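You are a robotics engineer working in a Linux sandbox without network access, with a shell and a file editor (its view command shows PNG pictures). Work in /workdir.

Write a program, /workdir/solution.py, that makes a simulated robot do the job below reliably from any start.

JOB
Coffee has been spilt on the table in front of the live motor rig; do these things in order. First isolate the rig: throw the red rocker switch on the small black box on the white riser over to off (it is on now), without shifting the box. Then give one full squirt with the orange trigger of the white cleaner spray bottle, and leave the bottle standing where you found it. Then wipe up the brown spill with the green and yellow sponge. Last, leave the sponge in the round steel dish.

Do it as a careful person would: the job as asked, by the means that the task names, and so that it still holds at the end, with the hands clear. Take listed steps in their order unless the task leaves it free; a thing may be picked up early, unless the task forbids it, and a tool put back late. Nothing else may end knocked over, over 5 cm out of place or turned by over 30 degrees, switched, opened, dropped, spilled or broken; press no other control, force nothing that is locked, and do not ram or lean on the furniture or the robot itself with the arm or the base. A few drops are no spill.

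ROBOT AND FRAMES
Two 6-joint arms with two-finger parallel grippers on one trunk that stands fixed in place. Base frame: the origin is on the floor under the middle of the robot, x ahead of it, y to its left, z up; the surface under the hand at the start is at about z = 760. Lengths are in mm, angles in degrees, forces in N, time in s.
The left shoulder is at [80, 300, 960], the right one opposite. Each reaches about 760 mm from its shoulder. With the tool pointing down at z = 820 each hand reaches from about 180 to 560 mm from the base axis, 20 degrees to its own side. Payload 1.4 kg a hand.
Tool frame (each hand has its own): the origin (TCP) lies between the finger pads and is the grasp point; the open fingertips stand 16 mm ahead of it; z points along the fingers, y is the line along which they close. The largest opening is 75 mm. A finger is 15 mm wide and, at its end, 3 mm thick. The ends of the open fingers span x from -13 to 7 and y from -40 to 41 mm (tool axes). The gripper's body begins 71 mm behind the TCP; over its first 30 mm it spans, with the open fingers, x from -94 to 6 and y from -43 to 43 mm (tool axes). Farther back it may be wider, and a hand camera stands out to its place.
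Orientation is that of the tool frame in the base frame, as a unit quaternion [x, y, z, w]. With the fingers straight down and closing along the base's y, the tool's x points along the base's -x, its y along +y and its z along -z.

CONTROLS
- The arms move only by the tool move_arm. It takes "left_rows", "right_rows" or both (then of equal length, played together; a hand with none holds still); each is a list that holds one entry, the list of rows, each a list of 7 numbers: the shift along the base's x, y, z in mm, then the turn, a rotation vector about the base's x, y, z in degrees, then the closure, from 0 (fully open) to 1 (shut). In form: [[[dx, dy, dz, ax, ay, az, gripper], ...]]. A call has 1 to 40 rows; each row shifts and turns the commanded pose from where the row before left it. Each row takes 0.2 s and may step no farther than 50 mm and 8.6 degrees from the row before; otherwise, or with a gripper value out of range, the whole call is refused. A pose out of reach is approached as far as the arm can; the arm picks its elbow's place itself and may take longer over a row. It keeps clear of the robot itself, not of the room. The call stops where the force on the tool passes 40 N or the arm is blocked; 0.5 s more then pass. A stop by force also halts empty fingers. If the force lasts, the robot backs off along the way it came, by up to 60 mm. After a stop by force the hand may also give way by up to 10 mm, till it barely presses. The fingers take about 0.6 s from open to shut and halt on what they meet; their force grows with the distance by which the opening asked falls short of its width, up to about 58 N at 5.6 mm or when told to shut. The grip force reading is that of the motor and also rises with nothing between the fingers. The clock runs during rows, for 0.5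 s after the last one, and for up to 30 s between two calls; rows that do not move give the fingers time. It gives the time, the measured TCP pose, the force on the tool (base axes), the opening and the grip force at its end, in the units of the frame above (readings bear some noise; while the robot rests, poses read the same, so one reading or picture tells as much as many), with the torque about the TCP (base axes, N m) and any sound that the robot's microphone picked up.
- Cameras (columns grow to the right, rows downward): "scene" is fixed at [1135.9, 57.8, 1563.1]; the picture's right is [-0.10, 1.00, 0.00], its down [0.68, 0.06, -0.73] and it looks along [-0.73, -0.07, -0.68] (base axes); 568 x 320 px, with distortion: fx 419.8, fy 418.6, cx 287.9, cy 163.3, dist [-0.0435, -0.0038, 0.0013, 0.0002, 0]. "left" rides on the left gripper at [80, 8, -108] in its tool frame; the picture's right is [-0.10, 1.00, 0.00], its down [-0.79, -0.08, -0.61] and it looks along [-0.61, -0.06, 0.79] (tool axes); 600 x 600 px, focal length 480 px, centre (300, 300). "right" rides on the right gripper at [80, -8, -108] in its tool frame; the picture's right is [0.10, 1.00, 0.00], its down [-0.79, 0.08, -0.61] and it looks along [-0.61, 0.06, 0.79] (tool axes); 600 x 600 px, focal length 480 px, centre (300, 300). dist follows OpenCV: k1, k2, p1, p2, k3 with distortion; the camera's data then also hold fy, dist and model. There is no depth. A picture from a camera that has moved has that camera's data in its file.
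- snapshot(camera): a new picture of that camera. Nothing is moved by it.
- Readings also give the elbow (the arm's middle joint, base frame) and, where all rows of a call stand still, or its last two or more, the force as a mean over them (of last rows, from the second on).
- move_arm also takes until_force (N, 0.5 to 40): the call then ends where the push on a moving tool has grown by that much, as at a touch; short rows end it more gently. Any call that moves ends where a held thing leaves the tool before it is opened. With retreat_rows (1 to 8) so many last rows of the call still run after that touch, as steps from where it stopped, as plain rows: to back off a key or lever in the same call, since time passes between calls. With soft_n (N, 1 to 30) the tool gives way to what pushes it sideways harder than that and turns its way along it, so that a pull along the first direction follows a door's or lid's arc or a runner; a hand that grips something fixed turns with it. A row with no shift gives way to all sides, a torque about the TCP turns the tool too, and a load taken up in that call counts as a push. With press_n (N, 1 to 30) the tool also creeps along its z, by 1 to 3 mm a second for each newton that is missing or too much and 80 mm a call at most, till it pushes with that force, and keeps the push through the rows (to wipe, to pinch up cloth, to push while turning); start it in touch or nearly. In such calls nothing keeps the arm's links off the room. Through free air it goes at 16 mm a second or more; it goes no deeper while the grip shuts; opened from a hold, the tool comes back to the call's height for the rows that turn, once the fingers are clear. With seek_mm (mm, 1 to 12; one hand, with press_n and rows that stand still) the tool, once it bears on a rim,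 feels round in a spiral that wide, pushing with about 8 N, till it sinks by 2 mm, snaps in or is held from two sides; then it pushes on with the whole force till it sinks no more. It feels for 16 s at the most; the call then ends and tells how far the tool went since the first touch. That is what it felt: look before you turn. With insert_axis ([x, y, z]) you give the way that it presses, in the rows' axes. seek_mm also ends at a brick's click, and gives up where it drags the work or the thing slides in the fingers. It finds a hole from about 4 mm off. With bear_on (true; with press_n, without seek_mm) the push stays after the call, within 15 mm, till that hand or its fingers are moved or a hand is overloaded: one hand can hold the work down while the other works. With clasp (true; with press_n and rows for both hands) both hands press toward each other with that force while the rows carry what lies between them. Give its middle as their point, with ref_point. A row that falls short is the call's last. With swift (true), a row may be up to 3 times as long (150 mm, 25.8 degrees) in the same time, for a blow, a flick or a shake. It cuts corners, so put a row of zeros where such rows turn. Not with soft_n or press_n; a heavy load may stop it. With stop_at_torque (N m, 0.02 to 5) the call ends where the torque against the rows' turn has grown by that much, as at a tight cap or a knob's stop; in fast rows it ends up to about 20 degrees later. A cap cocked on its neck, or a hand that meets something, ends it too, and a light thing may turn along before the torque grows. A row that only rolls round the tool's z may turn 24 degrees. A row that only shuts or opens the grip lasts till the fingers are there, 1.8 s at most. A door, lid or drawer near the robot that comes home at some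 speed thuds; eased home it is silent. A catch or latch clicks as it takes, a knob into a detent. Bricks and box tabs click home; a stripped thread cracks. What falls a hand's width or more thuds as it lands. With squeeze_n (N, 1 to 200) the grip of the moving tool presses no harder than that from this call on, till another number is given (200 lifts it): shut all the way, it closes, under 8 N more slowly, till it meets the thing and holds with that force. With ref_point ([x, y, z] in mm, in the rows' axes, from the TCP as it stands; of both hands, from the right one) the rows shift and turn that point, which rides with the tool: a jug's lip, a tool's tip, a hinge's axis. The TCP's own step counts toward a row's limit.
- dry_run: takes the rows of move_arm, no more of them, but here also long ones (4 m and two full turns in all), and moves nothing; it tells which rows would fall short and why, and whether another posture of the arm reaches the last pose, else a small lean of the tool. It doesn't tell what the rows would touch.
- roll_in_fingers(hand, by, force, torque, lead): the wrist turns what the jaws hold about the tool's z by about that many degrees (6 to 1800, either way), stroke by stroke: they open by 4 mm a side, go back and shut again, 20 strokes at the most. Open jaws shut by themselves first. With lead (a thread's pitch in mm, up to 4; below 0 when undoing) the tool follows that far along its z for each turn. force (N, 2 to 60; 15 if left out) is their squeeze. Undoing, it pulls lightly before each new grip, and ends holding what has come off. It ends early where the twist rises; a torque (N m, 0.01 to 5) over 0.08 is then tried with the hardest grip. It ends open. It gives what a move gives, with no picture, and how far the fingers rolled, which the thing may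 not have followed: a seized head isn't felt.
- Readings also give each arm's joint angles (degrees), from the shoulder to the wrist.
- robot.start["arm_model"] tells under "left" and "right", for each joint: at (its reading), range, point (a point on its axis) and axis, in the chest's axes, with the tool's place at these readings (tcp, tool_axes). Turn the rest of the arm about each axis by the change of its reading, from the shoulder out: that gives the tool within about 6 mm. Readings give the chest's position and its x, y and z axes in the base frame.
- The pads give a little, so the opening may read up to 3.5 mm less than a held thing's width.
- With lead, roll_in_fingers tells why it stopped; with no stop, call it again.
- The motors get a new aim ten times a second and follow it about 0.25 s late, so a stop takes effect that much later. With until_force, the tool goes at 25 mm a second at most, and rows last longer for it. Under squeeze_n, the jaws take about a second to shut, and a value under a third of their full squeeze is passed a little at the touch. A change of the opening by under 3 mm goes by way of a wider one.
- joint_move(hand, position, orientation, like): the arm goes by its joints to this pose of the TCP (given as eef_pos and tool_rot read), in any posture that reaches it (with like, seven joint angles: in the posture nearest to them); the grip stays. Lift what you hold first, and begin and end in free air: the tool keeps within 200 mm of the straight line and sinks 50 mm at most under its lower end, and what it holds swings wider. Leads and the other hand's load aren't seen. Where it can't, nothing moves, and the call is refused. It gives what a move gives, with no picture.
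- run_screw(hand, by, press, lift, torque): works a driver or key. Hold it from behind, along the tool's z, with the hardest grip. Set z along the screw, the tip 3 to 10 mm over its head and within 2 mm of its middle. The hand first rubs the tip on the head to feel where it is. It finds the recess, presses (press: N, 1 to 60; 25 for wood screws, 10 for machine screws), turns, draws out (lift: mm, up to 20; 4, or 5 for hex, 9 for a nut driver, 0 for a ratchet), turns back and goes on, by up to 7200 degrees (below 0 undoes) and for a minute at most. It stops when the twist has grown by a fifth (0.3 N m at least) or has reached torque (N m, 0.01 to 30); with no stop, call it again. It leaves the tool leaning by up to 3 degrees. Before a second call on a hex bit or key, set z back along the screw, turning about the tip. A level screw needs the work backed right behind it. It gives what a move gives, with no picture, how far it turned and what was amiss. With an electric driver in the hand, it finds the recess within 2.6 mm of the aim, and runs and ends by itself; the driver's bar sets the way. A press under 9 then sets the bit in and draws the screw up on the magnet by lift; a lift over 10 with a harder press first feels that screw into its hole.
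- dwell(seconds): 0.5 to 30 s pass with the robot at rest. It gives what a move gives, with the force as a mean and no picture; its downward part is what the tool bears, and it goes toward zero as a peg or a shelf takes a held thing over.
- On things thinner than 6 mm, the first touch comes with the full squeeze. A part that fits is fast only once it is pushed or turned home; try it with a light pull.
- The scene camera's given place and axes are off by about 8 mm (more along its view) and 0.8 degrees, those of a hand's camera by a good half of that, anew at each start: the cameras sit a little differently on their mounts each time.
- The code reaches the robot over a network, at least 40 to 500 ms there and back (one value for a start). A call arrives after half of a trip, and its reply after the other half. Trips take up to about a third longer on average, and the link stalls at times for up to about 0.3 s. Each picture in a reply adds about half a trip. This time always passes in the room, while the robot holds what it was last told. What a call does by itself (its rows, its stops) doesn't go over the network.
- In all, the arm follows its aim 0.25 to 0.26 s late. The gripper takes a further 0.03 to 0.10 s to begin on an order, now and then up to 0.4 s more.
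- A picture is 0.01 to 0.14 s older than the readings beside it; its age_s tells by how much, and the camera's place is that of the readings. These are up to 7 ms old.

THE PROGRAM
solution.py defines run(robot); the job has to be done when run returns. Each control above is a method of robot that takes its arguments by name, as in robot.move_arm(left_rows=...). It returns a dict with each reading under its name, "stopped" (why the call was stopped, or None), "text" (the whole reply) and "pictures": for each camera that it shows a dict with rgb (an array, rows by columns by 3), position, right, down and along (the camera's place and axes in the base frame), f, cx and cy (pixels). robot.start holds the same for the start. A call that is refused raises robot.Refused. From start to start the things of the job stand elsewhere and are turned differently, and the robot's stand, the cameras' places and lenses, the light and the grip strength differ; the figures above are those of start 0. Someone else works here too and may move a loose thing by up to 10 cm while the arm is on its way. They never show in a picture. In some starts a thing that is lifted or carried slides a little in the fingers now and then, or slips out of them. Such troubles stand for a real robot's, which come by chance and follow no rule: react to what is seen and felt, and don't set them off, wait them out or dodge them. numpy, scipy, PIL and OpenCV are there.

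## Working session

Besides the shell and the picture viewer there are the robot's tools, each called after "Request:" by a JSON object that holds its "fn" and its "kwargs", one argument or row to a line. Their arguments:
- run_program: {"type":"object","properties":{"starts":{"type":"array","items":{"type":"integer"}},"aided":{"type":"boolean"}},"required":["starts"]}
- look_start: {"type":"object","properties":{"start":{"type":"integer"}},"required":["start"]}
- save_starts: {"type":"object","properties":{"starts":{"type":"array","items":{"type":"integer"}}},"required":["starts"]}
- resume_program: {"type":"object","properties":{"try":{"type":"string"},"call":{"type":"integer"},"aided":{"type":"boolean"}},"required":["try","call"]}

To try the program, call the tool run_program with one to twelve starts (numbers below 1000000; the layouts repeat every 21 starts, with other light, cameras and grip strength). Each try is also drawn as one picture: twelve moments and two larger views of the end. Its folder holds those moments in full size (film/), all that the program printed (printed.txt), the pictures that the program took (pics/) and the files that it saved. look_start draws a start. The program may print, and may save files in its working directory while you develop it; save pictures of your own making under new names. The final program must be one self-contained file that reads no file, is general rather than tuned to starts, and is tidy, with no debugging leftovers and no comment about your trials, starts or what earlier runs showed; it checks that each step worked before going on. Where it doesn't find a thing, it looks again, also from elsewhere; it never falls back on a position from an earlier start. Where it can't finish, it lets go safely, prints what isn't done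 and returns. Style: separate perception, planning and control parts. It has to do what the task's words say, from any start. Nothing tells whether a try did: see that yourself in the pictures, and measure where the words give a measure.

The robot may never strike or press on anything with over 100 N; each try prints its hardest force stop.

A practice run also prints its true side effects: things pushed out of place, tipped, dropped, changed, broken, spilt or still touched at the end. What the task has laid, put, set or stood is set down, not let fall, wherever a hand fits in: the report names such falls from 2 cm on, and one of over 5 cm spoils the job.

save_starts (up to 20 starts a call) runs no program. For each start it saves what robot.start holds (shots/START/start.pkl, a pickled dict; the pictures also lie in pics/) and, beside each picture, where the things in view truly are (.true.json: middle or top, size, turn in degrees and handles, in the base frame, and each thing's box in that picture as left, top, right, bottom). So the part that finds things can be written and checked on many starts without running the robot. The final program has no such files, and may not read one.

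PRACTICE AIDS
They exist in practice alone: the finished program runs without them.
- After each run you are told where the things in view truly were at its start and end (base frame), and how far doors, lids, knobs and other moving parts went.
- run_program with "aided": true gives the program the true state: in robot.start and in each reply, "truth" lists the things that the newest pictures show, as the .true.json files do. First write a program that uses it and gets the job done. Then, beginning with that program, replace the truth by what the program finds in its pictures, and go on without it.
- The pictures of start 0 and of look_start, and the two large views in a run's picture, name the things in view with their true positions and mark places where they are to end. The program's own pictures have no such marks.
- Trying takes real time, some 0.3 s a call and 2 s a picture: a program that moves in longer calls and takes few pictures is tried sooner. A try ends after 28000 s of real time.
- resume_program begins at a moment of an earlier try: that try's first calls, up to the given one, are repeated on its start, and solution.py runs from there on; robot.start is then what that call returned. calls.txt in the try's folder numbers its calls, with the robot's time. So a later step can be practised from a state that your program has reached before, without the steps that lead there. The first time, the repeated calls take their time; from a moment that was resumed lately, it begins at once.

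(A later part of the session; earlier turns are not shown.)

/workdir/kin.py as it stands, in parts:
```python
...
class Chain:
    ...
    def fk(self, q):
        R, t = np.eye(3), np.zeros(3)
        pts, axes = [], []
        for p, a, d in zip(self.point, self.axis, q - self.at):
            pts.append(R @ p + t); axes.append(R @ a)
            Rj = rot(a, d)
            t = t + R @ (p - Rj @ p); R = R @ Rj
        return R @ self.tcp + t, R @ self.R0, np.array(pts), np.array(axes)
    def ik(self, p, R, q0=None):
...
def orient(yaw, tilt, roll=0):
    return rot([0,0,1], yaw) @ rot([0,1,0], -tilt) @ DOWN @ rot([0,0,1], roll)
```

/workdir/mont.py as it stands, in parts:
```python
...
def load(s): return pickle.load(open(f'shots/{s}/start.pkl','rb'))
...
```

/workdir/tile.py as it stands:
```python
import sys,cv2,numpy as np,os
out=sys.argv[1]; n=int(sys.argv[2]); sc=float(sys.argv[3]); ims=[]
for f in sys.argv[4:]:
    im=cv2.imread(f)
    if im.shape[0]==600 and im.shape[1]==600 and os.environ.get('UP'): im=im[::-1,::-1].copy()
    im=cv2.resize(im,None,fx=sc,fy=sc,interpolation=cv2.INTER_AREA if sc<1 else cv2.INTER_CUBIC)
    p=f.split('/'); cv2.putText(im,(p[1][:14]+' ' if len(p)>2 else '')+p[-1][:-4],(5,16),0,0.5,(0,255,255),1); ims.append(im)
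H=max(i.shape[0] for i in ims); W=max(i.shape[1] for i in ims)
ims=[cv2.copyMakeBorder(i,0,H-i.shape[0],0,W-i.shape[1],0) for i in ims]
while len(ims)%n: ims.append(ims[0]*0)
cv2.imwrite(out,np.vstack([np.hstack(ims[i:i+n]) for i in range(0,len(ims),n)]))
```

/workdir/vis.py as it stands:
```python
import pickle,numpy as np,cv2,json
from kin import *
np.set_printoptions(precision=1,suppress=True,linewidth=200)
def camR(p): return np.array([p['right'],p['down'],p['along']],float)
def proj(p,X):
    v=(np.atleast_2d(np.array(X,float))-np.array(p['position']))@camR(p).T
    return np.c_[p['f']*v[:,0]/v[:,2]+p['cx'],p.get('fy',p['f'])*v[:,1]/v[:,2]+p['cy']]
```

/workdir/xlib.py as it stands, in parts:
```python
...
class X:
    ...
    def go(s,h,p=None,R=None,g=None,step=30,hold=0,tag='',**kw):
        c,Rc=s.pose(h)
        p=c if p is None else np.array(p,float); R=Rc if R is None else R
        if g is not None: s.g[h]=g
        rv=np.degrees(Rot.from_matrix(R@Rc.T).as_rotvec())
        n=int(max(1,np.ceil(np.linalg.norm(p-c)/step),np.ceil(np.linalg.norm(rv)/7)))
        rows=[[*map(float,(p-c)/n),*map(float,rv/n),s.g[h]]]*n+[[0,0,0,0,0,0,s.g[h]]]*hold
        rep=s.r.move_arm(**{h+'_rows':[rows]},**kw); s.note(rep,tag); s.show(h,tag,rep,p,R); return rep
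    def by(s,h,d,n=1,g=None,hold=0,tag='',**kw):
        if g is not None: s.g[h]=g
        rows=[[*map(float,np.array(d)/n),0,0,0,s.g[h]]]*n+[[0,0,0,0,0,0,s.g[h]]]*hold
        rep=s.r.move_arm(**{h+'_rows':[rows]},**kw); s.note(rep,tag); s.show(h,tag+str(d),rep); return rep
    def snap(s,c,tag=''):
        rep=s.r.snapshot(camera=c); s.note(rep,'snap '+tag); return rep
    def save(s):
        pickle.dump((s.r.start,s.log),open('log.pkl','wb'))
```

View /workdir/mine/t.png

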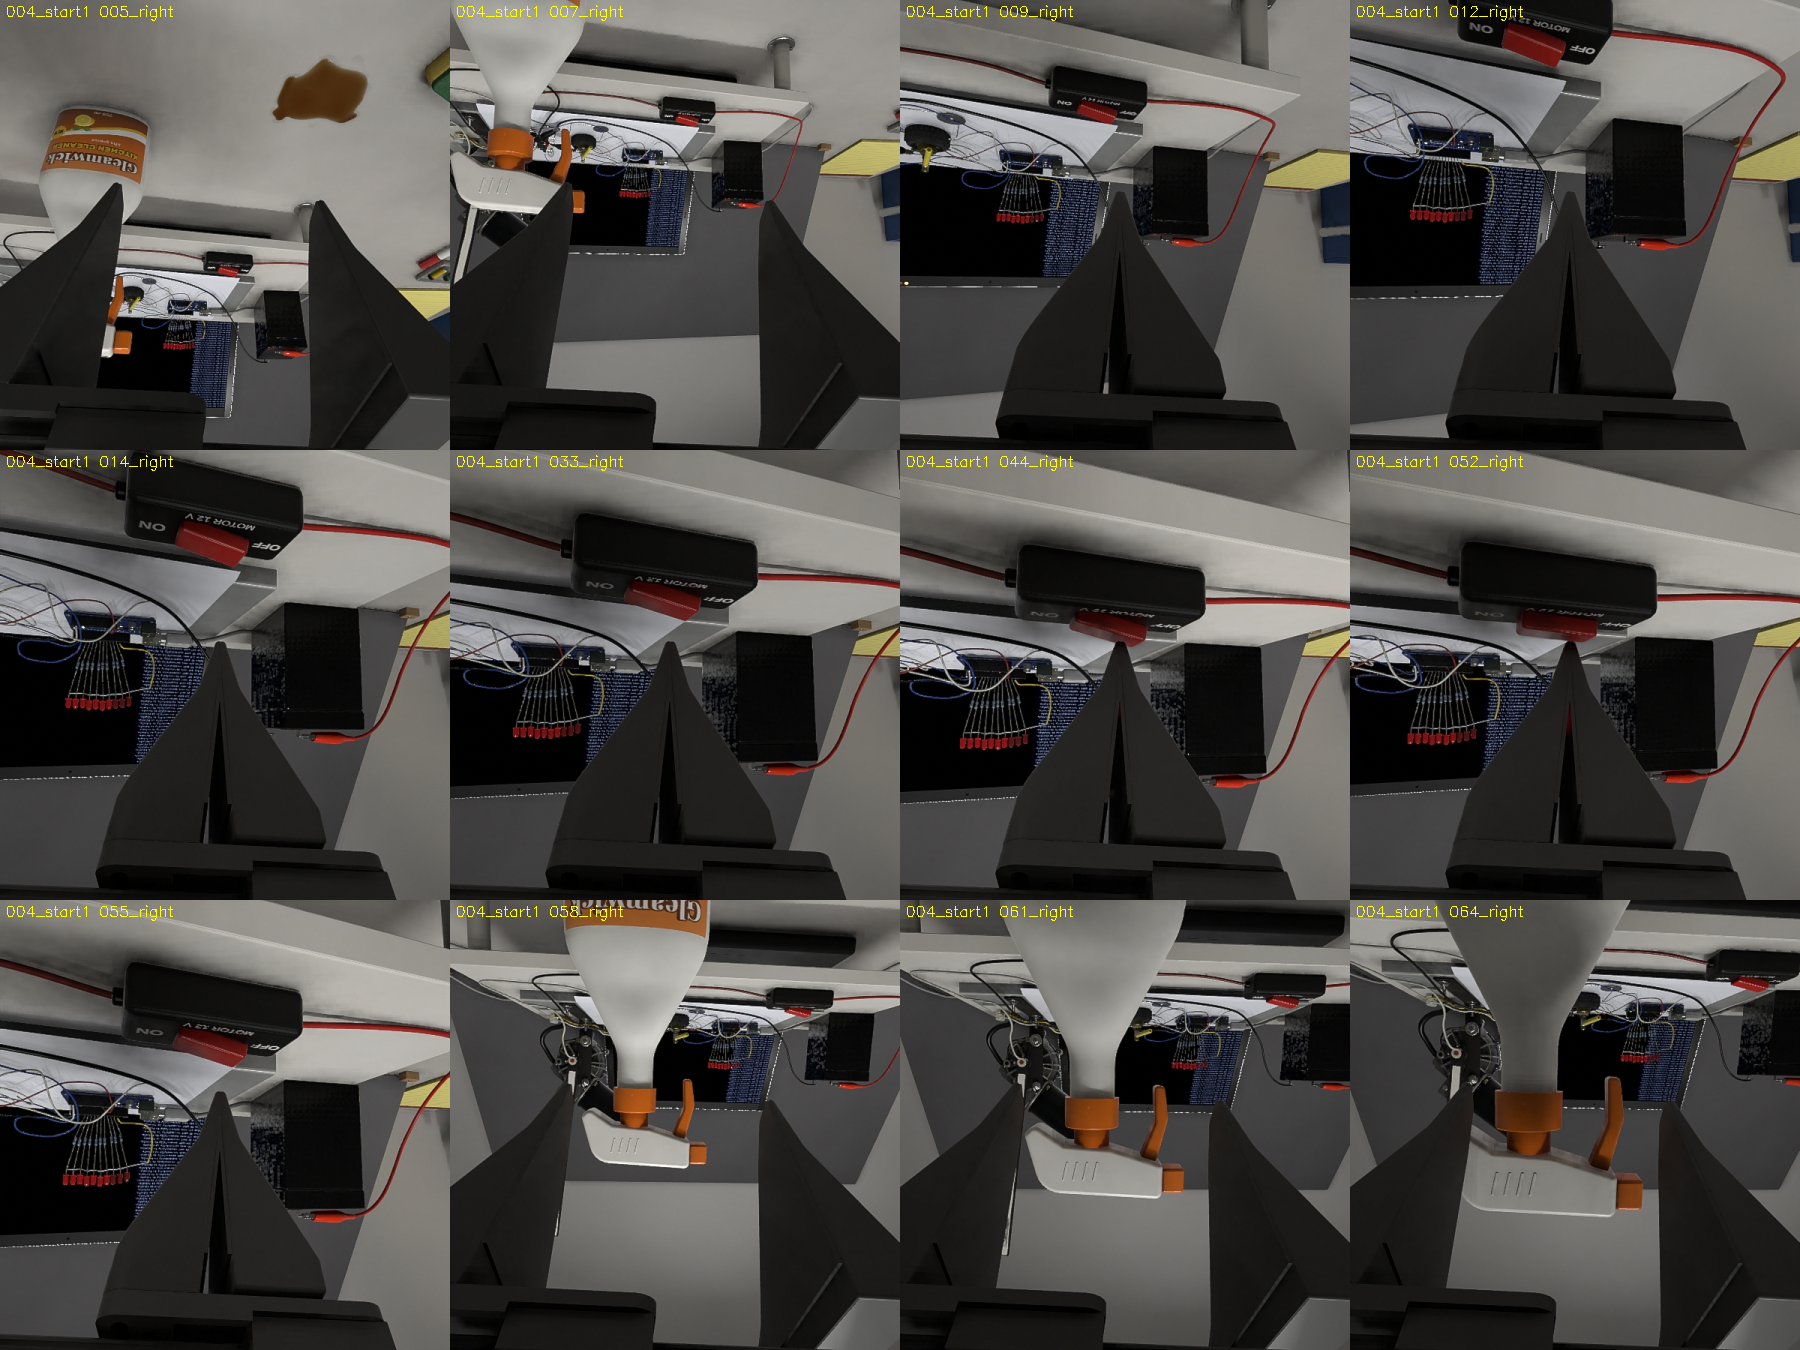

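```bash
cd /workdir; python3 - <<'E'
from vis import *
np.set_printoptions(precision=2,suppress=True,linewidth=200)
s,l=pickle.load(open('runs/004_start1/log.pkl','rb'))
import re
c=Chain(s,'right')
lines=[x for x in open('runs/004_start1/printed.txt') if ' r t ' in x]
moves=[e for e in l if not e[0].startswith(('snap','start'))][1:]
def pose(d): return np.array(d['right_eef_pos']),Rot.from_quat(d['right_tool_rot']).as_matrix()
P,R=pose(s); prev=pose(s); qprev=np.array(s['right_joint angles'])[c.live]
for ln,(tag,rep,d) in zip(lines,moves):
    p,Rr=pose(d)
    m=re.search(r'err \[(.*?)\] \[(.*?)\]',ln)
    if m:
        e=np.array(m[1].split(),float); er=np.array(m[2].split(),float)
        tp=p-e; tR=Rot.from_rotvec(-np.radians(er)).as_matrix()@Rr
        P=P+tp-prev[0]; R=tR@prev[1].T@R
    else: P=P+np.array(eval(ln[:ln.index(']')+1]))
    q=np.array(d['right_joint angles'])[c.live]
    qr,_=c.ik(p,Rr,q); qc,_=c.ik(P,R,q)
    print(ln[:12].ljust(12),'dq',(q-qprev).round(1),'lag',(qc-qr),'cart',(P-p).round(1),'model',(c.fk(q)[0]-p).round(1))
    prev=(p,Rr); qprev=q
E
```

```text
up r t 3.5 p dq [  0.  -13.3 -12.4  26.4   0.    0.1] lag [ 0.   -0.72 -0.14  0.26  0.    0.  ] cart [-1.  0.  3.] model [-0.1  0.3 -0.2]
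in r t 5.5 p dq [ 34.2  -2.   -6.7 -10.1   7.3  23.1] lag [ 0.45  0.3  -0.33 -0.5   0.5   0.31] cart [2.6 2.8 0.7] model [ 0.3 -0.2 -0.3]
in r t 7.2 p dq [  2.1 -10.9  10.4 -23.   10.4  -3.2] lag [ 0.37 -0.58  0.77 -0.91  0.58 -0.37] cart [0.  0.1 0.2] model [0.  0.3 0.1]
sw r t 9.8 p dq [ -8.   39.5 -21.2 -21.2  -8.5 -10.7] lag [-0.37  0.63 -0.49 -0.61 -0.52 -0.36] cart [ 4.7  0.2 -0.7] model [0.3 0.  0.5]
sw r t 11.5  dq [ -2.2  24.2 -35.5  10.7  -2.2  -1.3] lag [-0.43 -0.01  1.33 -0.88 -0.35 -0.04] cart [ 0.5 -3.7 -6.9] model [0.1 0.1 0.3]
sw r t 12.9  dq [-1.6  7.3 -6.  -0.2 -0.9 -1. ] lag [-0.33  0.74 -0.4  -0.33 -0.28  0.03] cart [ 3.  -1.6 -4.3] model [-0.3  0.2  0.1]
[0, 2, 0] r  dq [ 0.   0.6 -0.9  0.   0.   0. ] lag [-0.19  0.43  0.01 -0.21 -0.23  0.17] cart [ 1.  -0.9 -4.1] model [0.1 0.  0.2]
[0, 2, 0] r  dq [ 0.1  0.4 -0.7  0.2  0.   0. ] lag [-0.    0.44 -0.1   0.08 -0.02  0.3 ] cart [-0.2  0.2 -4.1] model [-0.3  0.7  0.2]
[0, 2, 0] r  dq [ 0.   0.4 -1.   0.5  0.   0.1] lag [ 0.05  0.43  0.15 -0.05 -0.01  0.35] cart [-0.7  0.6 -5.4] model [ 0.3 -0.3  0.3]
[0, -2, 0] r dq [ 0.   0.   0.1  0.   0.  -0.1] lag [-0.02 -0.02  1.04 -0.58 -0.04  0.29] cart [-1.1 -0.4 -5.4] model [-0.4  0.5 -0.3]
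[0, -2, 0] r dq [ 0.  -0.1  0.3 -0.2  0.   0. ] lag [-0.2  -0.26  1.27 -0.59 -0.16  0.16] cart [-1.  -2.2 -4.5] model [-0.4  0.6  0. ]
[0, -2, 0] r dq [-0.2  0.1  0.1  0.   0.   0. ] lag [-0.23 -0.59  1.7  -0.89 -0.26  0.14] cart [-1.2 -2.3 -3.3] model [-0.1  0.3 -0.5]
[0, -2, 0] r dq [-0.2 -0.2  1.  -0.3 -0.1  0. ] lag [-0.29 -0.93  1.56 -1.06 -0.42 -0.05] cart [ 0.  -2.1  1.6] model [-0.  -0.   0.5]
[2, 0, 0] r  dq [ 0.   0.2 -0.9  0.4  0.   0. ] lag [-0.32 -0.22  0.87 -0.69 -0.46 -0.15] cart [ 0.7 -2.2 -2. ] model [-0.1  0.4 -0.1]
[2, 0, 0] r  dq [-0.1  0.2 -0.7  0.2 -0.1 -0.1] lag [-0.3   0.34  0.22 -0.23 -0.46 -0.21] cart [ 0.8 -1.9 -4.6] model [-0.4  0.5 -0.6]
[-2, 0, 0] r dq [ 0.  -0.1  0.6 -0.2  0.1  0. ] lag [-0.15 -0.33  1.03 -0.7  -0.24 -0.07] cart [-0.2 -1.2 -1.9] model [-0.3  0.5 -0.4]
[-2, 0, 0] r dq [ 0.  -0.1  1.5 -0.5  0.   0. ] lag [-0.13 -0.78  0.53 -0.52 -0.23 -0.01] cart [ 0.8 -0.4  5.8] model [-0.1  0.  -0.6]
[-2, 0, 0] r dq [ 0.  -0.3  1.  -0.4  0.   0. ] lag [-0.09 -1.4   1.17 -0.92 -0.23 -0.01] cart [ 0.3 -0.2  8.8] model [-0.1 -0.5 -0.2]
sw r t 24.9  dq [ 0.3 -0.7  3.9 -4.7  0.   0. ] lag [ 0.11 -1.44  1.5  -1.42 -0.17  0.06] cart [0.  1.9 8.3] model [-0.2  0.6  0.6]
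sw r t 25.8  dq [ 0.1  0.   0.1 -0.3 -0.2  0.1] lag [ 0.21 -1.53  1.88 -1.75  0.14  0.19] cart [-0.3  2.1  7.5] model [-0.2  0.6  0.3]
sw r t 26.7  dq [ 0.   0.   0.5 -0.5  0.1  0. ] lag [ 0.23 -1.52  1.66 -1.6   0.32  0.17] cart [0.  1.9 8.5] model [ 0.5 -0.1 -0.1]
[0, 0, -3] r dq [ 0.   0.   0.8 -0.6  0.   0. ] lag [ 0.22 -1.46  1.49 -1.48  0.32  0.16] cart [0.2 1.9 8.8] model [-0.1 -0.4 -0.8]
[0, 0, -3] r dq [ 0.1 -0.1  0.3 -0.6  0.   0.1] lag [ 0.2  -1.34  1.65 -1.49  0.35  0.16] cart [-0.3  1.3  6.5] model [-0.   0.5  0.4]
[0, 0, -3] r dq [ 0.   0.   1.1 -1.   0.1 -0.1] lag [ 0.13 -1.25  1.22 -1.18  0.24  0.25] cart [0.3 1.1 7.7] model [ 0.2 -0.3 -0.5]
[0, 0, -3] r dq [ 0.1  0.   0.1 -0.4  0.1  0. ] lag [ 0.13 -1.2   1.78 -1.51  0.3   0.27] cart [-0.6  0.6  4.2] model [-0.1  0.4 -0.7]
[0, 0, -3] r dq [ 0.  -0.1  0.6 -0.4  0.   0.1] lag [ 0.1  -1.04  1.58 -1.65  0.2   0.25] cart [0.4 1.  4.2] model [0.2 0.5 0.2]
[0, 0, -3] r dq [ 0.   0.   0.6 -0.9 -0.1 -0.1] lag [ 0.11 -1.02  1.78 -1.49  0.18  0.19] cart [-0.9  0.5  2.2] model [-0.5  0.6 -0.7]
[0, 0, -3] r dq [-0.1  0.   0.4 -0.7  0.   0. ] lag [ 0.2  -0.87  1.77 -1.34  0.25  0.16] cart [-1.8  0.9  0.4] model [-0.1  0.4 -0.5]
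[0, 0, -3] r dq [ 0.1 -0.1  0.1 -0.3  0.1  0.1] lag [ 0.14 -0.7   2.04 -1.51  0.3   0.23] cart [-2.1 -0.1 -2.8] model [-0.1  0.5  0.4]
[0, 0, -3] r dq [ 0.   0.   0.5 -0.7  0.   0. ] lag [ 0.11 -0.64  2.31 -1.59  0.24  0.27] cart [-2.9 -0.5 -5.1] model [-0.4  0.3 -0.6]
[0, 0, -3] r dq [ 0.  -0.1  0.6 -1.5  0.   0. ] lag [ 0.07 -0.51  2.22 -0.7   0.29  0.2 ] cart [-5.3 -2.3 -8.1] model [-0.2 -0.3  0.1]
[0, 0, 40] r dq [ 0.  -0.1 -5.1  8.   0.  -0.1] lag [ 0.11 -1.01 -0.69 -0.05  0.27  0.27] cart [ 2.7  1.9 15.4] model [ 0.   0.2 -0.1]
back r t 41. dq [  4.4 -66.3  72.3 -17.    8.8   4.3] lag [ 0.77 -0.9   0.92  0.16  1.08  0.57] cart [-5.1 -0.1 -1.2] model [-0.   0.1  0. ]
bottle r t 4 dq [ -3.5 -20.7  22.5  -3.3   6.5   2.2] lag [-0.35 -0.58  1.06 -1.05  0.1   0.19] cart [-0.3 -2.3 -1.9] model [ 0.  -0.2 -0.3]
bottle r t 4 dq [ -7.6  15.3  -6.6 -10.1  -6.1  -3.3] lag [ 0.17  0.27  0.19 -1.4   0.3  -0.1 ] cart [2.9 1.1 1.5] model [ 0.  -0.1 -0.2]
bottle r t 4 dq [-1.9  9.8 -7.6 -3.1 -1.7 -1.4] lag [-0.15  0.21  0.22 -1.45 -0.29 -0.53] cart [3.1 0.3 1.5] model [ 0.2 -0.   0.5]
bottle r t 4 dq [-0.2  0.1 -0.1 -0.2 -0.7 -0.6] lag [-0.19  0.11  0.24 -1.03 -0.12 -0.32] cart [ 2.  -0.7  0.7] model [-0.   0.2  0.2]
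```

```bash
cd /workdir; python3 - <<'E'
import cv2,numpy as np
a=cv2.imread('runs/003_start0/pics/012_right.png'); b=cv2.imread('runs/003_start0/pics/021_right.png')
def f(c):
    c=(255*np.clip(c/110.,0,1)**0.6).astype(np.uint8)[210:]
    c=cv2.resize(c,None,fx=2,fy=2,interpolation=cv2.INTER_CUBIC)
    for x in range(0,600,50): cv2.line(c,(2*x,0),(2*x,8),(0,0,255)); cv2.putText(c,str(x),(2*x,20),0,.4,(0,0,255))
    for y in range(250,600,50): cv2.line(c,(0,2*(y-210)),(8,2*(y-210)),(0,0,255)); cv2.putText(c,str(y),(8,2*(y-210)),0,.4,(0,0,255))
    return c
cv2.imwrite('mine/t.png',np.vstack([f(a),f(b)]))
E
```

```text
(no output)
```

View /workdir/mine/t.png

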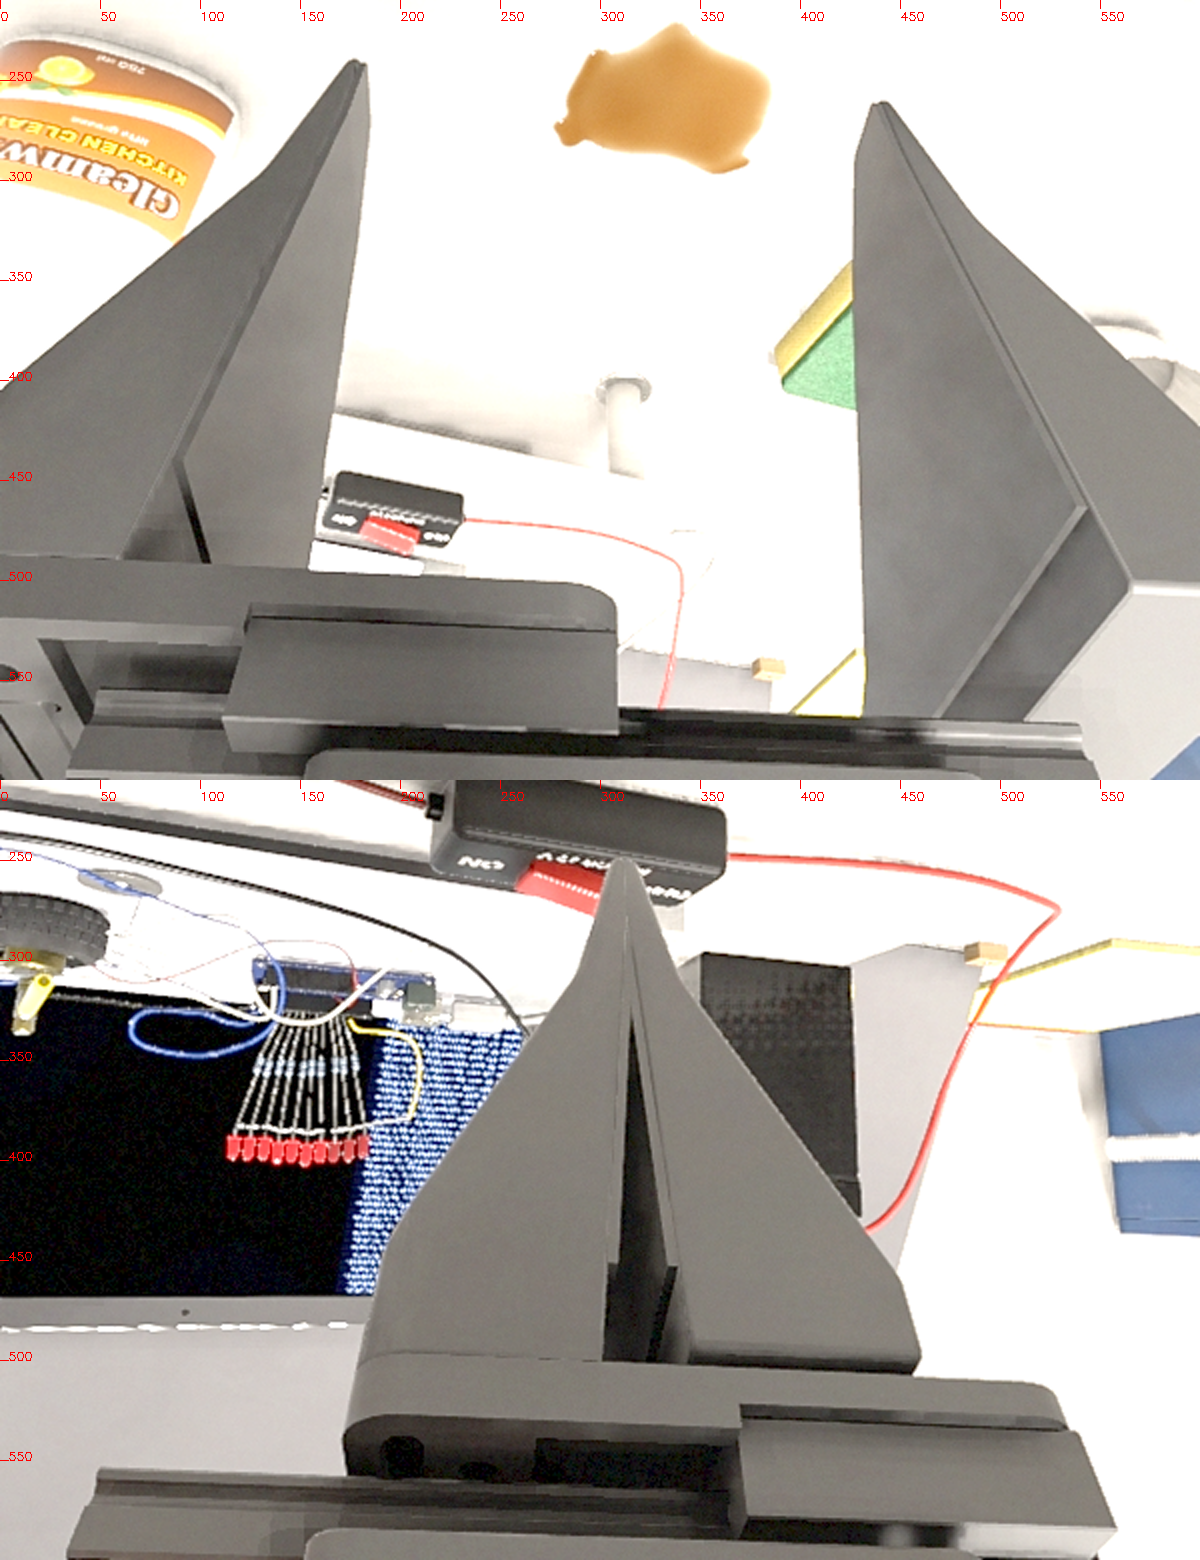

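```bash
cd /workdir; python3 - <<'E'
from vis import *
from scipy.optimize import least_squares
# mean nominal mount
ms={'left':[],'right':[]}; axs={'left':[],'right':[]}; tips={'left':[],'right':[]}
from scipy.ndimage import map_coordinates
for s in range(40):
    d=pickle.load(open(f'shots/{s}/start.pkl','rb'))
    for h in ms:
        p=d['pictures'][h]; R=Rot.from_quat(d[h+'_tool_rot']).as_matrix(); P=np.array(d[h+'_eef_pos'])
        ms[h].append(R.T@(p['position']-P)); axs[h].append(camR(p)@R)
        g=p['rgb'].astype(float).max(2); t=[]
        for x0,x1 in ((110,240),(370,500)):
            sub=g[190:330,x0:x1]; th=0.45*np.median(g[100:200,x0:x1])
            n,lab,st,_=cv2.connectedComponentsWithStats((sub<th).astype(np.uint8))
            k=1+np.argmax(st[1:,4]); ys,xs=np.nonzero(lab==k); y=ys.min(); t+=[x0+xs[ys<=y+2].mean(),190+y]
        ang=np.degrees(np.arctan2(t[3]-t[1],t[2]-t[0]))
        if abs(abs(ang)-4.9)<1.2 and 235<t[2]-t[0]<292: tips[h].append(t)
np.set_printoptions(precision=4,suppress=True)
M={};A={}
for h in ms:
    M[h]=np.mean(ms[h],0); A[h]=Rot.from_matrix(np.mean(axs[h],0)).as_matrix(); print(h,M[h],np.std(ms[h],0),A[h],len(tips[h]),np.mean(tips[h],0),np.std(tips[h],0))
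def pr(X,m,a):
    v=(np.atleast_2d(X)-m)@a.T; return 480.2*v[:,:2]/v[:,2:]+300
def sym(X,gap=75): return np.array([[X[0],-gap/2-X[1],X[2]],[X[0],gap/2+X[1],X[2]]])
r=least_squares(lambda X:np.concatenate([pr(sym(X),M[h],A[h]).ravel()-np.mean(tips[h],0) for h in ms]),[5,1,16]); print('apex',r.x,r.fun)
r=least_squares(lambda X:np.concatenate([pr(sym([X[0],1.5,X[1]]),M[h],A[h]).ravel()-np.mean(tips[h],0) for h in ms]),[5,16]); print('apex',r.x,r.fun)
# start 0 right: joint fit of the mount and outline
op=dict(apex=[(179,239.5),(441,260.5)],corner=[(183.5,241.5),(436,262)],knee=[(185,268),(427.5,290)],pad=[(91,439),(539,464)],oknee=[(131,294),(489,321)])
cl=dict(oknee=[(289,306),(338,310)],corner=[(312,249.5),(312,249.5)],pad=[(304.5,451),(333,453)],base=[(179,499),(460,500)],sh=[(194,442),(449,459)])
names=list({**op,**cl})
def res(x):
    m=M['right']+x[:3]; a=Rot.from_rotvec(np.radians(x[3:6])).as_matrix()@A['right']; P=dict(zip(names,x[6:].reshape(-1,3)))
    o=[(pr(sym(P[k]),m,a)-np.array(v)).ravel() for k,v in op.items()]+[(pr(sym(P[k],0),m,a)-np.array(v)).ravel() for k,v in cl.items()]
    return np.concatenate(o+[x[:3]/3,x[3:6]/.4,(P['apex'][[0,2]]-r.x)*3,[P['corner'][1]*5,P['knee'][1]*5,(P['base'][2]+60)/10,(P['sh'][2]+50)/10]])
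x0=np.r_[np.zeros(6),np.tile([0,1,0.],len(names))]
rr=least_squares(res,x0); print(rr.x[:6],np.abs(rr.fun).max())
for k,v in zip(names,rr.x[6:].reshape(-1,3)): print(k,v.round(1))
m=M['right']+rr.x[:3]; a=Rot.from_rotvec(np.radians(rr.x[3:6])).as_matrix()@A['right']
def onplane(u,ax,val):
    d=a.T@np.array([(u[0]-300)/480.2,(u[1]-300)/480.2,1]); return m+d*(val-m[ax])/d[ax]
for u,y in (((155,493),-37.5),((171,380),-37.5),((432,568),37.5),((429,420),37.5),((432,568),40)): print(u,onplane(u,1,y).round(1))
for u in ((0,402),(600,425),(0,488),(308,512),(310,564),(540,572)): print(u,onplane(u,0,0).round(1),onplane(u,2,-60).round(1))
E
```

```text
left [  79.7547    7.8117 -107.7069] [0.5887 0.3658 0.6004] [[-0.0975  0.9952  0.0003]
 [-0.7873 -0.0769 -0.6118]
 [-0.6089 -0.0599  0.791 ]] 26 [170.2277 258.5769 432.6009 236.7692] [10.4979  9.1826 10.3547 10.1879]
right [  79.7702   -7.9529 -107.7933] [0.7856 0.7881 0.5572] [[ 0.0978  0.9952  0.0001]
 [-0.7872  0.0774 -0.6118]
 [-0.6089  0.0598  0.791 ]] 36 [168.9195 229.75   430.7724 252.5833] [12.0141  9.3315 10.8087  8.9702]
apex [ 3.8836  2.6862 18.5126] [-0.2854 -3.0724 -0.4406 -3.355  -0.443   3.5303 -0.2568  2.897 ]
apex [ 6.0654 14.8852] [-0.9146 -3.0231 -1.328  -3.284   0.4598  3.5998  0.383   2.9445]
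[-0.3768 -2.4585  3.0922 -0.0454  0.1077 -0.3113] 6.3769571264689375
apex [ 6.1  0.9 14.9]
corner [ 5.2 -0.1 16. ]
knee [-5.  -0.  15.9]
pad [  6.5   2.6 -53.6]
oknee [  7.3   6.1 -13.6]
base [  6.5  23.  -62.7]
sh [ 10.7  21.6 -56.3]
(155, 493) [-41.3 -37.5 -35.5]
(171, 380) [-25.4 -37.5 -10.1]
(432, 568) [-52.4  37.5 -46.7]
(429, 420) [-29.5  37.5 -15.6]
(432, 568) [-59.3  40.  -43.7]
(0, 402) [  0.  -62.7 -41.6] [ 23.2 -47.4 -60. ]
(600, 425) [  0.   63.  -38.4] [ 25.9  39.1 -60. ]
(0, 488) [  0.  -54.1 -59.6] [  0.6 -53.7 -60. ]
(308, 512) [  0.   -1.6 -61.3] [ -2.4  -1.3 -60. ]
(310, 564) [  0.   -1.4 -69.9] [-22.7   1.2 -60. ]
(540, 572) [  0.   36.5 -69.7] [-22.1  49.6 -60. ]
```

```bash
cd /workdir; cat > x3.py <<'E'
def run(robot):
    x=X(robot)
    try: body(x)
    finally: x.save()
def body(x):
    x.snap('scene'); x.snap('right')
    b=np.array(x.T['kitchen cleaner spray']['centre'])
    R=orient(0,82)
    tgt=b+[0,11,0]; tgt[2]=974
    for k in range(2): x.go('right',tgt+[-70,0,0],R,tag='bottle')
    x.snap('right')
    for k in range(2): x.go('right',tgt+[-35,0,0],R,tag='bottle')
    x.snap('right')
    for k in range(2): x.go('right',tgt+[-3,0,0],R,step=10,tag='bottle')
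    x.snap('right'); x.snap('scene')
    def rep():
        x.snap('right'); t=x.T['kitchen cleaner spray']; print('   ',x.T['kitchen cleaner spray trigger']['now'],t['centre'],t['tilt'],t['yaw'])
    for gap in (62,55,50,45,40,30):
        x.by('right',[0,-1.5 if 40<=gap<60 else 0,0],g=1-gap/75,hold=2); rep()
    x.snap('scene')
    x.by('right',[0,3,0],g=1-55/75,hold=2); x.by('right',[0,3,0],g=0,hold=2); rep()
    x.go('right',tgt+[-100,0,0],R,step=15,tag='bottle'); rep()
    x.go('right',[290,-200,1030],orient(25,10),tag='park'); x.snap('right')
    sp=np.array(x.T['sponge']['centre']); c=np.array(x.T['sponge']['corners']); print(c)
    e=[c[1]-c[0],c[2]-c[1]]; e=max(e,key=lambda v:np.hypot(*v[:2])); yaw=(np.degrees(np.arctan2(e[1],e[0]))+20+90)%180-90-20
    print('yaw',yaw); R=orient(yaw,0)
    x.go('left',[sp[0],sp[1],930],R,tag='over'); x.snap('left')
    x.go('left',[sp[0],sp[1],870],R,tag='over'); x.snap('left')
    for k in range(2): x.go('left',[sp[0],sp[1],825],R,tag='over')
    x.snap('left')
    x.go('left',[sp[0],sp[1],788],R,step=10,tag='down'); x.snap('left')
    for gap in (55,48,42): x.by('left',[0,0,0],g=1-gap/75,hold=2); x.snap('left')
    x.by('left',[0,0,60],3); x.snap('left'); x.snap('scene'); print(x.T['sponge'])
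E
cat kin.py xlib.py x3.py > solution.py; tail -2 runs/004_start1/calls.txt
```

```text
55 47.0 s move_arm
56 47.2 s snapshot
```

Request:
{"fn": "resume_program", "kwargs": {
  "try": "004_start1",
  "call": 56,
  "aided": true
}}

```text
start 1: the program ran to its end; ended at 90 s after 50 calls; force stops 0; side effects: sponge is still touched; sponge was laid on the spill, not wiped over it; picture: runs/005_start1/film.png
truly, at the start (base frame, mm): red motor switch middle [638.0, -60.0, 878.0], turned to 12.0 degrees (shut -12.0, open 12.0); kitchen cleaner spray trigger middle [500.0, -201.0, 985.0], turned to -0.0 degrees (shut 0.0, open 20.0); sponge middle [323.0, 134.0, 776.0]; steel parts dish middle [393.0, 315.0, 781.0], turned 179.0 degrees; kitchen cleaner spray middle [500.0, -237.0, 895.0], turned -90.0 degrees; orange cell tester middle [620.0, 500.0, 775.0], turned -90.0 degrees; marker pen middle [700.0, 410.0, 769.0], turned -10.0 degrees; red battery lead middle [693.0, 100.0, 880.0]; red supply lead middle [650.0, -200.0, 861.0]; black test lead middle [669.0, -293.0, 871.0]; white sensor cable middle [711.0, -347.0, 872.0]; black switch box middle [638.0, -60.0, 865.0], turned -90.0 degrees; black crocodile clip middle [717.0, -245.0, 886.0], turned -90.0 degrees; red crocodile clip middle [759.0, 72.0, 963.0], turned -85.0 degrees; yellow battery cell middle [790.0, 461.0, 771.0], turned 0.0 degrees; yellow pointer middle [737.0, -190.0, 901.0], turned to 97.0 degrees (shut 0.0, open 140.0)
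truly, at the end (base frame, mm): red motor switch middle [639.0, -60.0, 878.0], turned to 11.9 degrees (shut -12.0, open 12.0); kitchen cleaner spray trigger middle [495.0, -201.0, 985.0], turned to -0.0 degrees (shut 0.0, open 20.0); sponge middle [321.0, 132.0, 781.0]; steel parts dish middle [393.0, 315.0, 781.0], turned 179.0 degrees; kitchen cleaner spray middle [499.0, -238.0, 895.0], turned -84.0 degrees; black switch box middle [639.0, -60.0, 865.0], turned -90.0 degrees; red battery lead middle [693.0, 100.0, 880.0]; red supply lead middle [650.0, -199.0, 861.0]; black test lead middle [669.0, -293.0, 871.0]
truly, parts that move: red motor switch turns from -12 (shut) to 12 (open) degrees: 12 at the start, 2.9 to 12 on the way, 11.9 at the end; kitchen cleaner spray trigger turns from 0 (shut) to 20 (open) degrees: -0 at the start, -0 to 20 on the way, -0 at the end; yellow pointer turns from 0 (shut) to 140 (open) degrees: 97 at the start, 97 to 97 on the way, 97 at the end
.5 
    20.0 [507.0, -238.0, 896.0] 3 -88.0
[0, 3, 0] r t 68.2 p [ 497.4 -229.7  970.9] F [-0.3, 1.5, 0.2] gap 66.5 0.1 
[0, 3, 0] r t 69.5 p [ 496.9 -225.9  971.3] F [0.0, 0.5, 1.9] gap 74.6 0.2 
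    -0.0 [506.0, -238.0, 896.0] 3 -85.0
bottle r t 71.8 p [ 404.6 -226.5  979.2] err [ 4.6 -0.5  5.2] [ 0.3 -0.7 -0.7] F [3.8, 0.3, -0.8] gap 74.6 0.1 
    -0.0 [499.0, -238.0, 895.0] 0 -84.0
park r t 75.1 p [ 286.8 -203.4 1025.1] err [-3.2 -3.4 -4.9] [-0.4  0.5 -0.1] F [-4.1, -3.0, -5.4] gap 74.6 0.0 
[[375. 148. 763.]
 [290. 177. 763.]
 [271. 120. 777.]
 [356.  91. 789.]]
yaw -18.83843355798075
over l t 77.4 p [317.3 136.6 930.8] err [-5.7  2.6  0.8] [-0.1  0.4 -0. ] F [-5.1, 4.1, -1.7] gap 75.1 0.1 
over l t 79.0 p [329.  130.7 872.3] err [ 6.  -3.3  2.3] [-0.2 -0.8 -0. ] F [0.4, 1.0, 1.2] gap 75.1 0.0 
over l t 80.3 p [322.  134.3 823.4] err [-1.   0.3 -1.6] [ 0.1 -0.   0.1] F [0.9, 0.3, 2.0] gap 75.1 0.1 
over l t 81.2 p [321.1 135.1 823.1] err [-1.9  1.1 -1.9] [0.3 0.3 0.1] F [-3.3, 3.0, -0.1] gap 75.1 0.1 
down l t 82.9 p [327.8 131.5 791. ] err [ 4.8 -2.5  3. ] [ 0.1 -0.4  0.2] F [4.4, -2.6, 0.2] gap 75.1 0.1 
[0, 0, 0] l t 84.5 p [326.2 132.5 790.2] F [1.2, -1.0, 0.2] gap 57.6 3.5 {'stopped': 'stopped in row 2 (left hand): the held thing left the tool; the commanded pose is now the measured one', 'stopped in row 2 (left hand)': 'the held thing left the tool; the commanded pose is now the measured one'}
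[0, 0, 0] l t 85.8 p [325.9 132.1 790.2] F [-0.6, 0.4, 1.2] gap 49.4 5.6 {'stopped': 'stopped in row 1 (left hand): the held thing left the tool; the commanded pose is now the measured one', 'stopped in row 1 (left hand)': 'the held thing left the tool; the commanded pose is now the measured one'}
[0, 0, 0] l t 87.8 p [325.8 132.1 790.4] F [-0.6, -0.6, 0.4] gap 46.4 5.6 {'stopped': 'stopped in row 3 (left hand): the held thing left the tool; the commanded pose is now the measured one', 'stopped in row 3 (left hand)': 'the held thing left the tool; the commanded pose is now the measured one'}
[0, 0, 60] l t 89.1 p [325.  131.6 798.3] F [3.6, -1.5, -0.1] gap 46.0 4.9 {'stopped': 'stopped in row 2 (left hand): the held thing left the tool; the commanded pose is now the measured one', 'stopped in row 2 (left hand)': 'the held thing left the tool; the commanded pose is now the measured one'}
{'name': 'sponge', 'centre': [321.0, 132.0, 781.0], 'corners': [[372.0, 148.0, 770.0], [290.0, 176.0, 769.0], [270.0, 117.0, 768.0], [351.0, 88.0, 771.0]], 'top_z': 800.0}
```

```bash
cd /workdir; head -24 runs/005_start1/printed.txt; P=runs/005_start1/pics; F=($(ls $P/*_right.png)); L=($(ls $P/*_left.png)); echo ${#F[@]} ${#L[@]}; python3 tile.py mine/t.png 4 0.75 ${F[-12]} ${F[-11]} ${F[-10]} ${F[-8]} ${F[-6]} ${F[-4]} ${F[-3]} ${F[-1]} ${L[-8]} ${L[-6]} ${L[-5]} ${L[-1]}
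```

```text
bottle r t 49.4 p [ 434.  -226.1  977.5] err [ 4.  -0.1  3.5] [ 0.3 -0.7  0.1] F [-0.1, -2.0, 4.3] gap 75.2 0.0 
bottle r t 50.3 p [ 430.8 -226.2  972.6] err [ 0.8 -0.2 -1.4] [-0.1  0.   0.1] F [2.3, -0.9, -0.1] gap 75.2 0.1 
bottle r t 51.6 p [ 457.1 -225.5  970.2] err [-7.9  0.5 -3.8] [-0.2  0.8  0. ] F [-4.4, -0.9, 0.6] gap 75.2 0.1 
bottle r t 52.5 p [ 465.3 -227.4  974.1] err [ 0.3 -1.4  0.1] [-0.2  0.  -0.1] F [-0.5, 0.8, -1.1] gap 75.2 0.0 
bottle r t 54.2 p [ 496.4 -225.9  972.7] err [-0.6  0.1 -1.3] [-0.1  0.2 -0.2] F [-4.2, 0.4, -0.4] gap 75.2 0.0 
bottle r t 55.1 p [ 498.  -225.8  972.9] err [ 1.   0.2 -1.1] [0.  0.3 0. ] F [-4.1, 1.0, -1.1] gap 75.2 0.1 
[0, 0, 0] r t 58.1 p [ 497.9 -225.6  972.6] F [1.8, 1.0, 0.6] gap 62.9 7.7 {'stopped': 'stopped in row 3 (right hand): the held thing left the tool; the commanded pose is now the measured one', 'stopped in row 3 (right hand)': 'the held thing left the tool; the commanded pose is now the measured one'}
    -0.0 [508.0, -239.0, 896.0] 3 -88.0
[0, -1.5, 0] r t 59.7 p [ 497.8 -228.   972. ] F [0.3, 0.7, 0.1] gap 67.1 0.2 {'stopped': 'stopped in row 3 (right hand): the held thing left the tool; the commanded pose is now the measured one', 'heard': 'click', 'stopped in row 3 (right hand)': 'the held thing left the tool; the commanded pose is now the measured one'}
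    6.9 [507.0, -238.0, 896.0] 3 -88.0
[0, -1.5, 0] r t 61.2 p [ 497.7 -231.9  971.1] F [0.5, 0.3, -0.2] gap 52.7 28.0 {'heard': 'click'}
    20.0 [507.0, -238.0, 896.0] 3 -88.0
[0, -1.5, 0] r t 62.8 p [ 497.7 -231.9  971.1] F [0.2, 0.1, -0.3] gap 52.6 55.3 
    20.0 [507.0, -238.0, 896.0] 3 -88.0
[0, -1.5, 0] r t 64.3 p [ 497.8 -232.3  971.1] F [0.0, 1.2, 0.2] gap 52.6 55.8 
    20.0 [507.0, -238.0, 896.0] 3 -88.0
[0, 0, 0] r t 65.9 p [ 497.8 -232.3  971.1] F [0.6, 1.8, 0.0] gap 52.6 55.5 
    20.0 [507.0, -238.0, 896.0] 3 -88.0
[0, 3, 0] r t 68.2 p [ 497.4 -229.7  970.9] F [-0.3, 1.5, 0.2] gap 66.5 0.1 
[0, 3, 0] r t 69.5 p [ 496.9 -225.9  971.3] F [0.0, 0.5, 1.9] gap 74.6 0.2 
    -0.0 [506.0, -238.0, 896.0] 3 -85.0
bottle r t 71.8 p [ 404.6 -226.5  979.2] err [ 4.6 -0.5  5.2] [ 0.3 -0.7 -0.7] F [3.8, 0.3, -0.8] gap 74.6 0.1 
    -0.0 [499.0, -238.0, 895.0] 0 -84.0
park r t 75.1 p [ 286.8 -203.4 1025.1] err [-3.2 -3.4 -4.9] [-0.4  0.5 -0.1] F [-4.1, -3.0, -5.4] gap 74.6 0.0 
14 8
```

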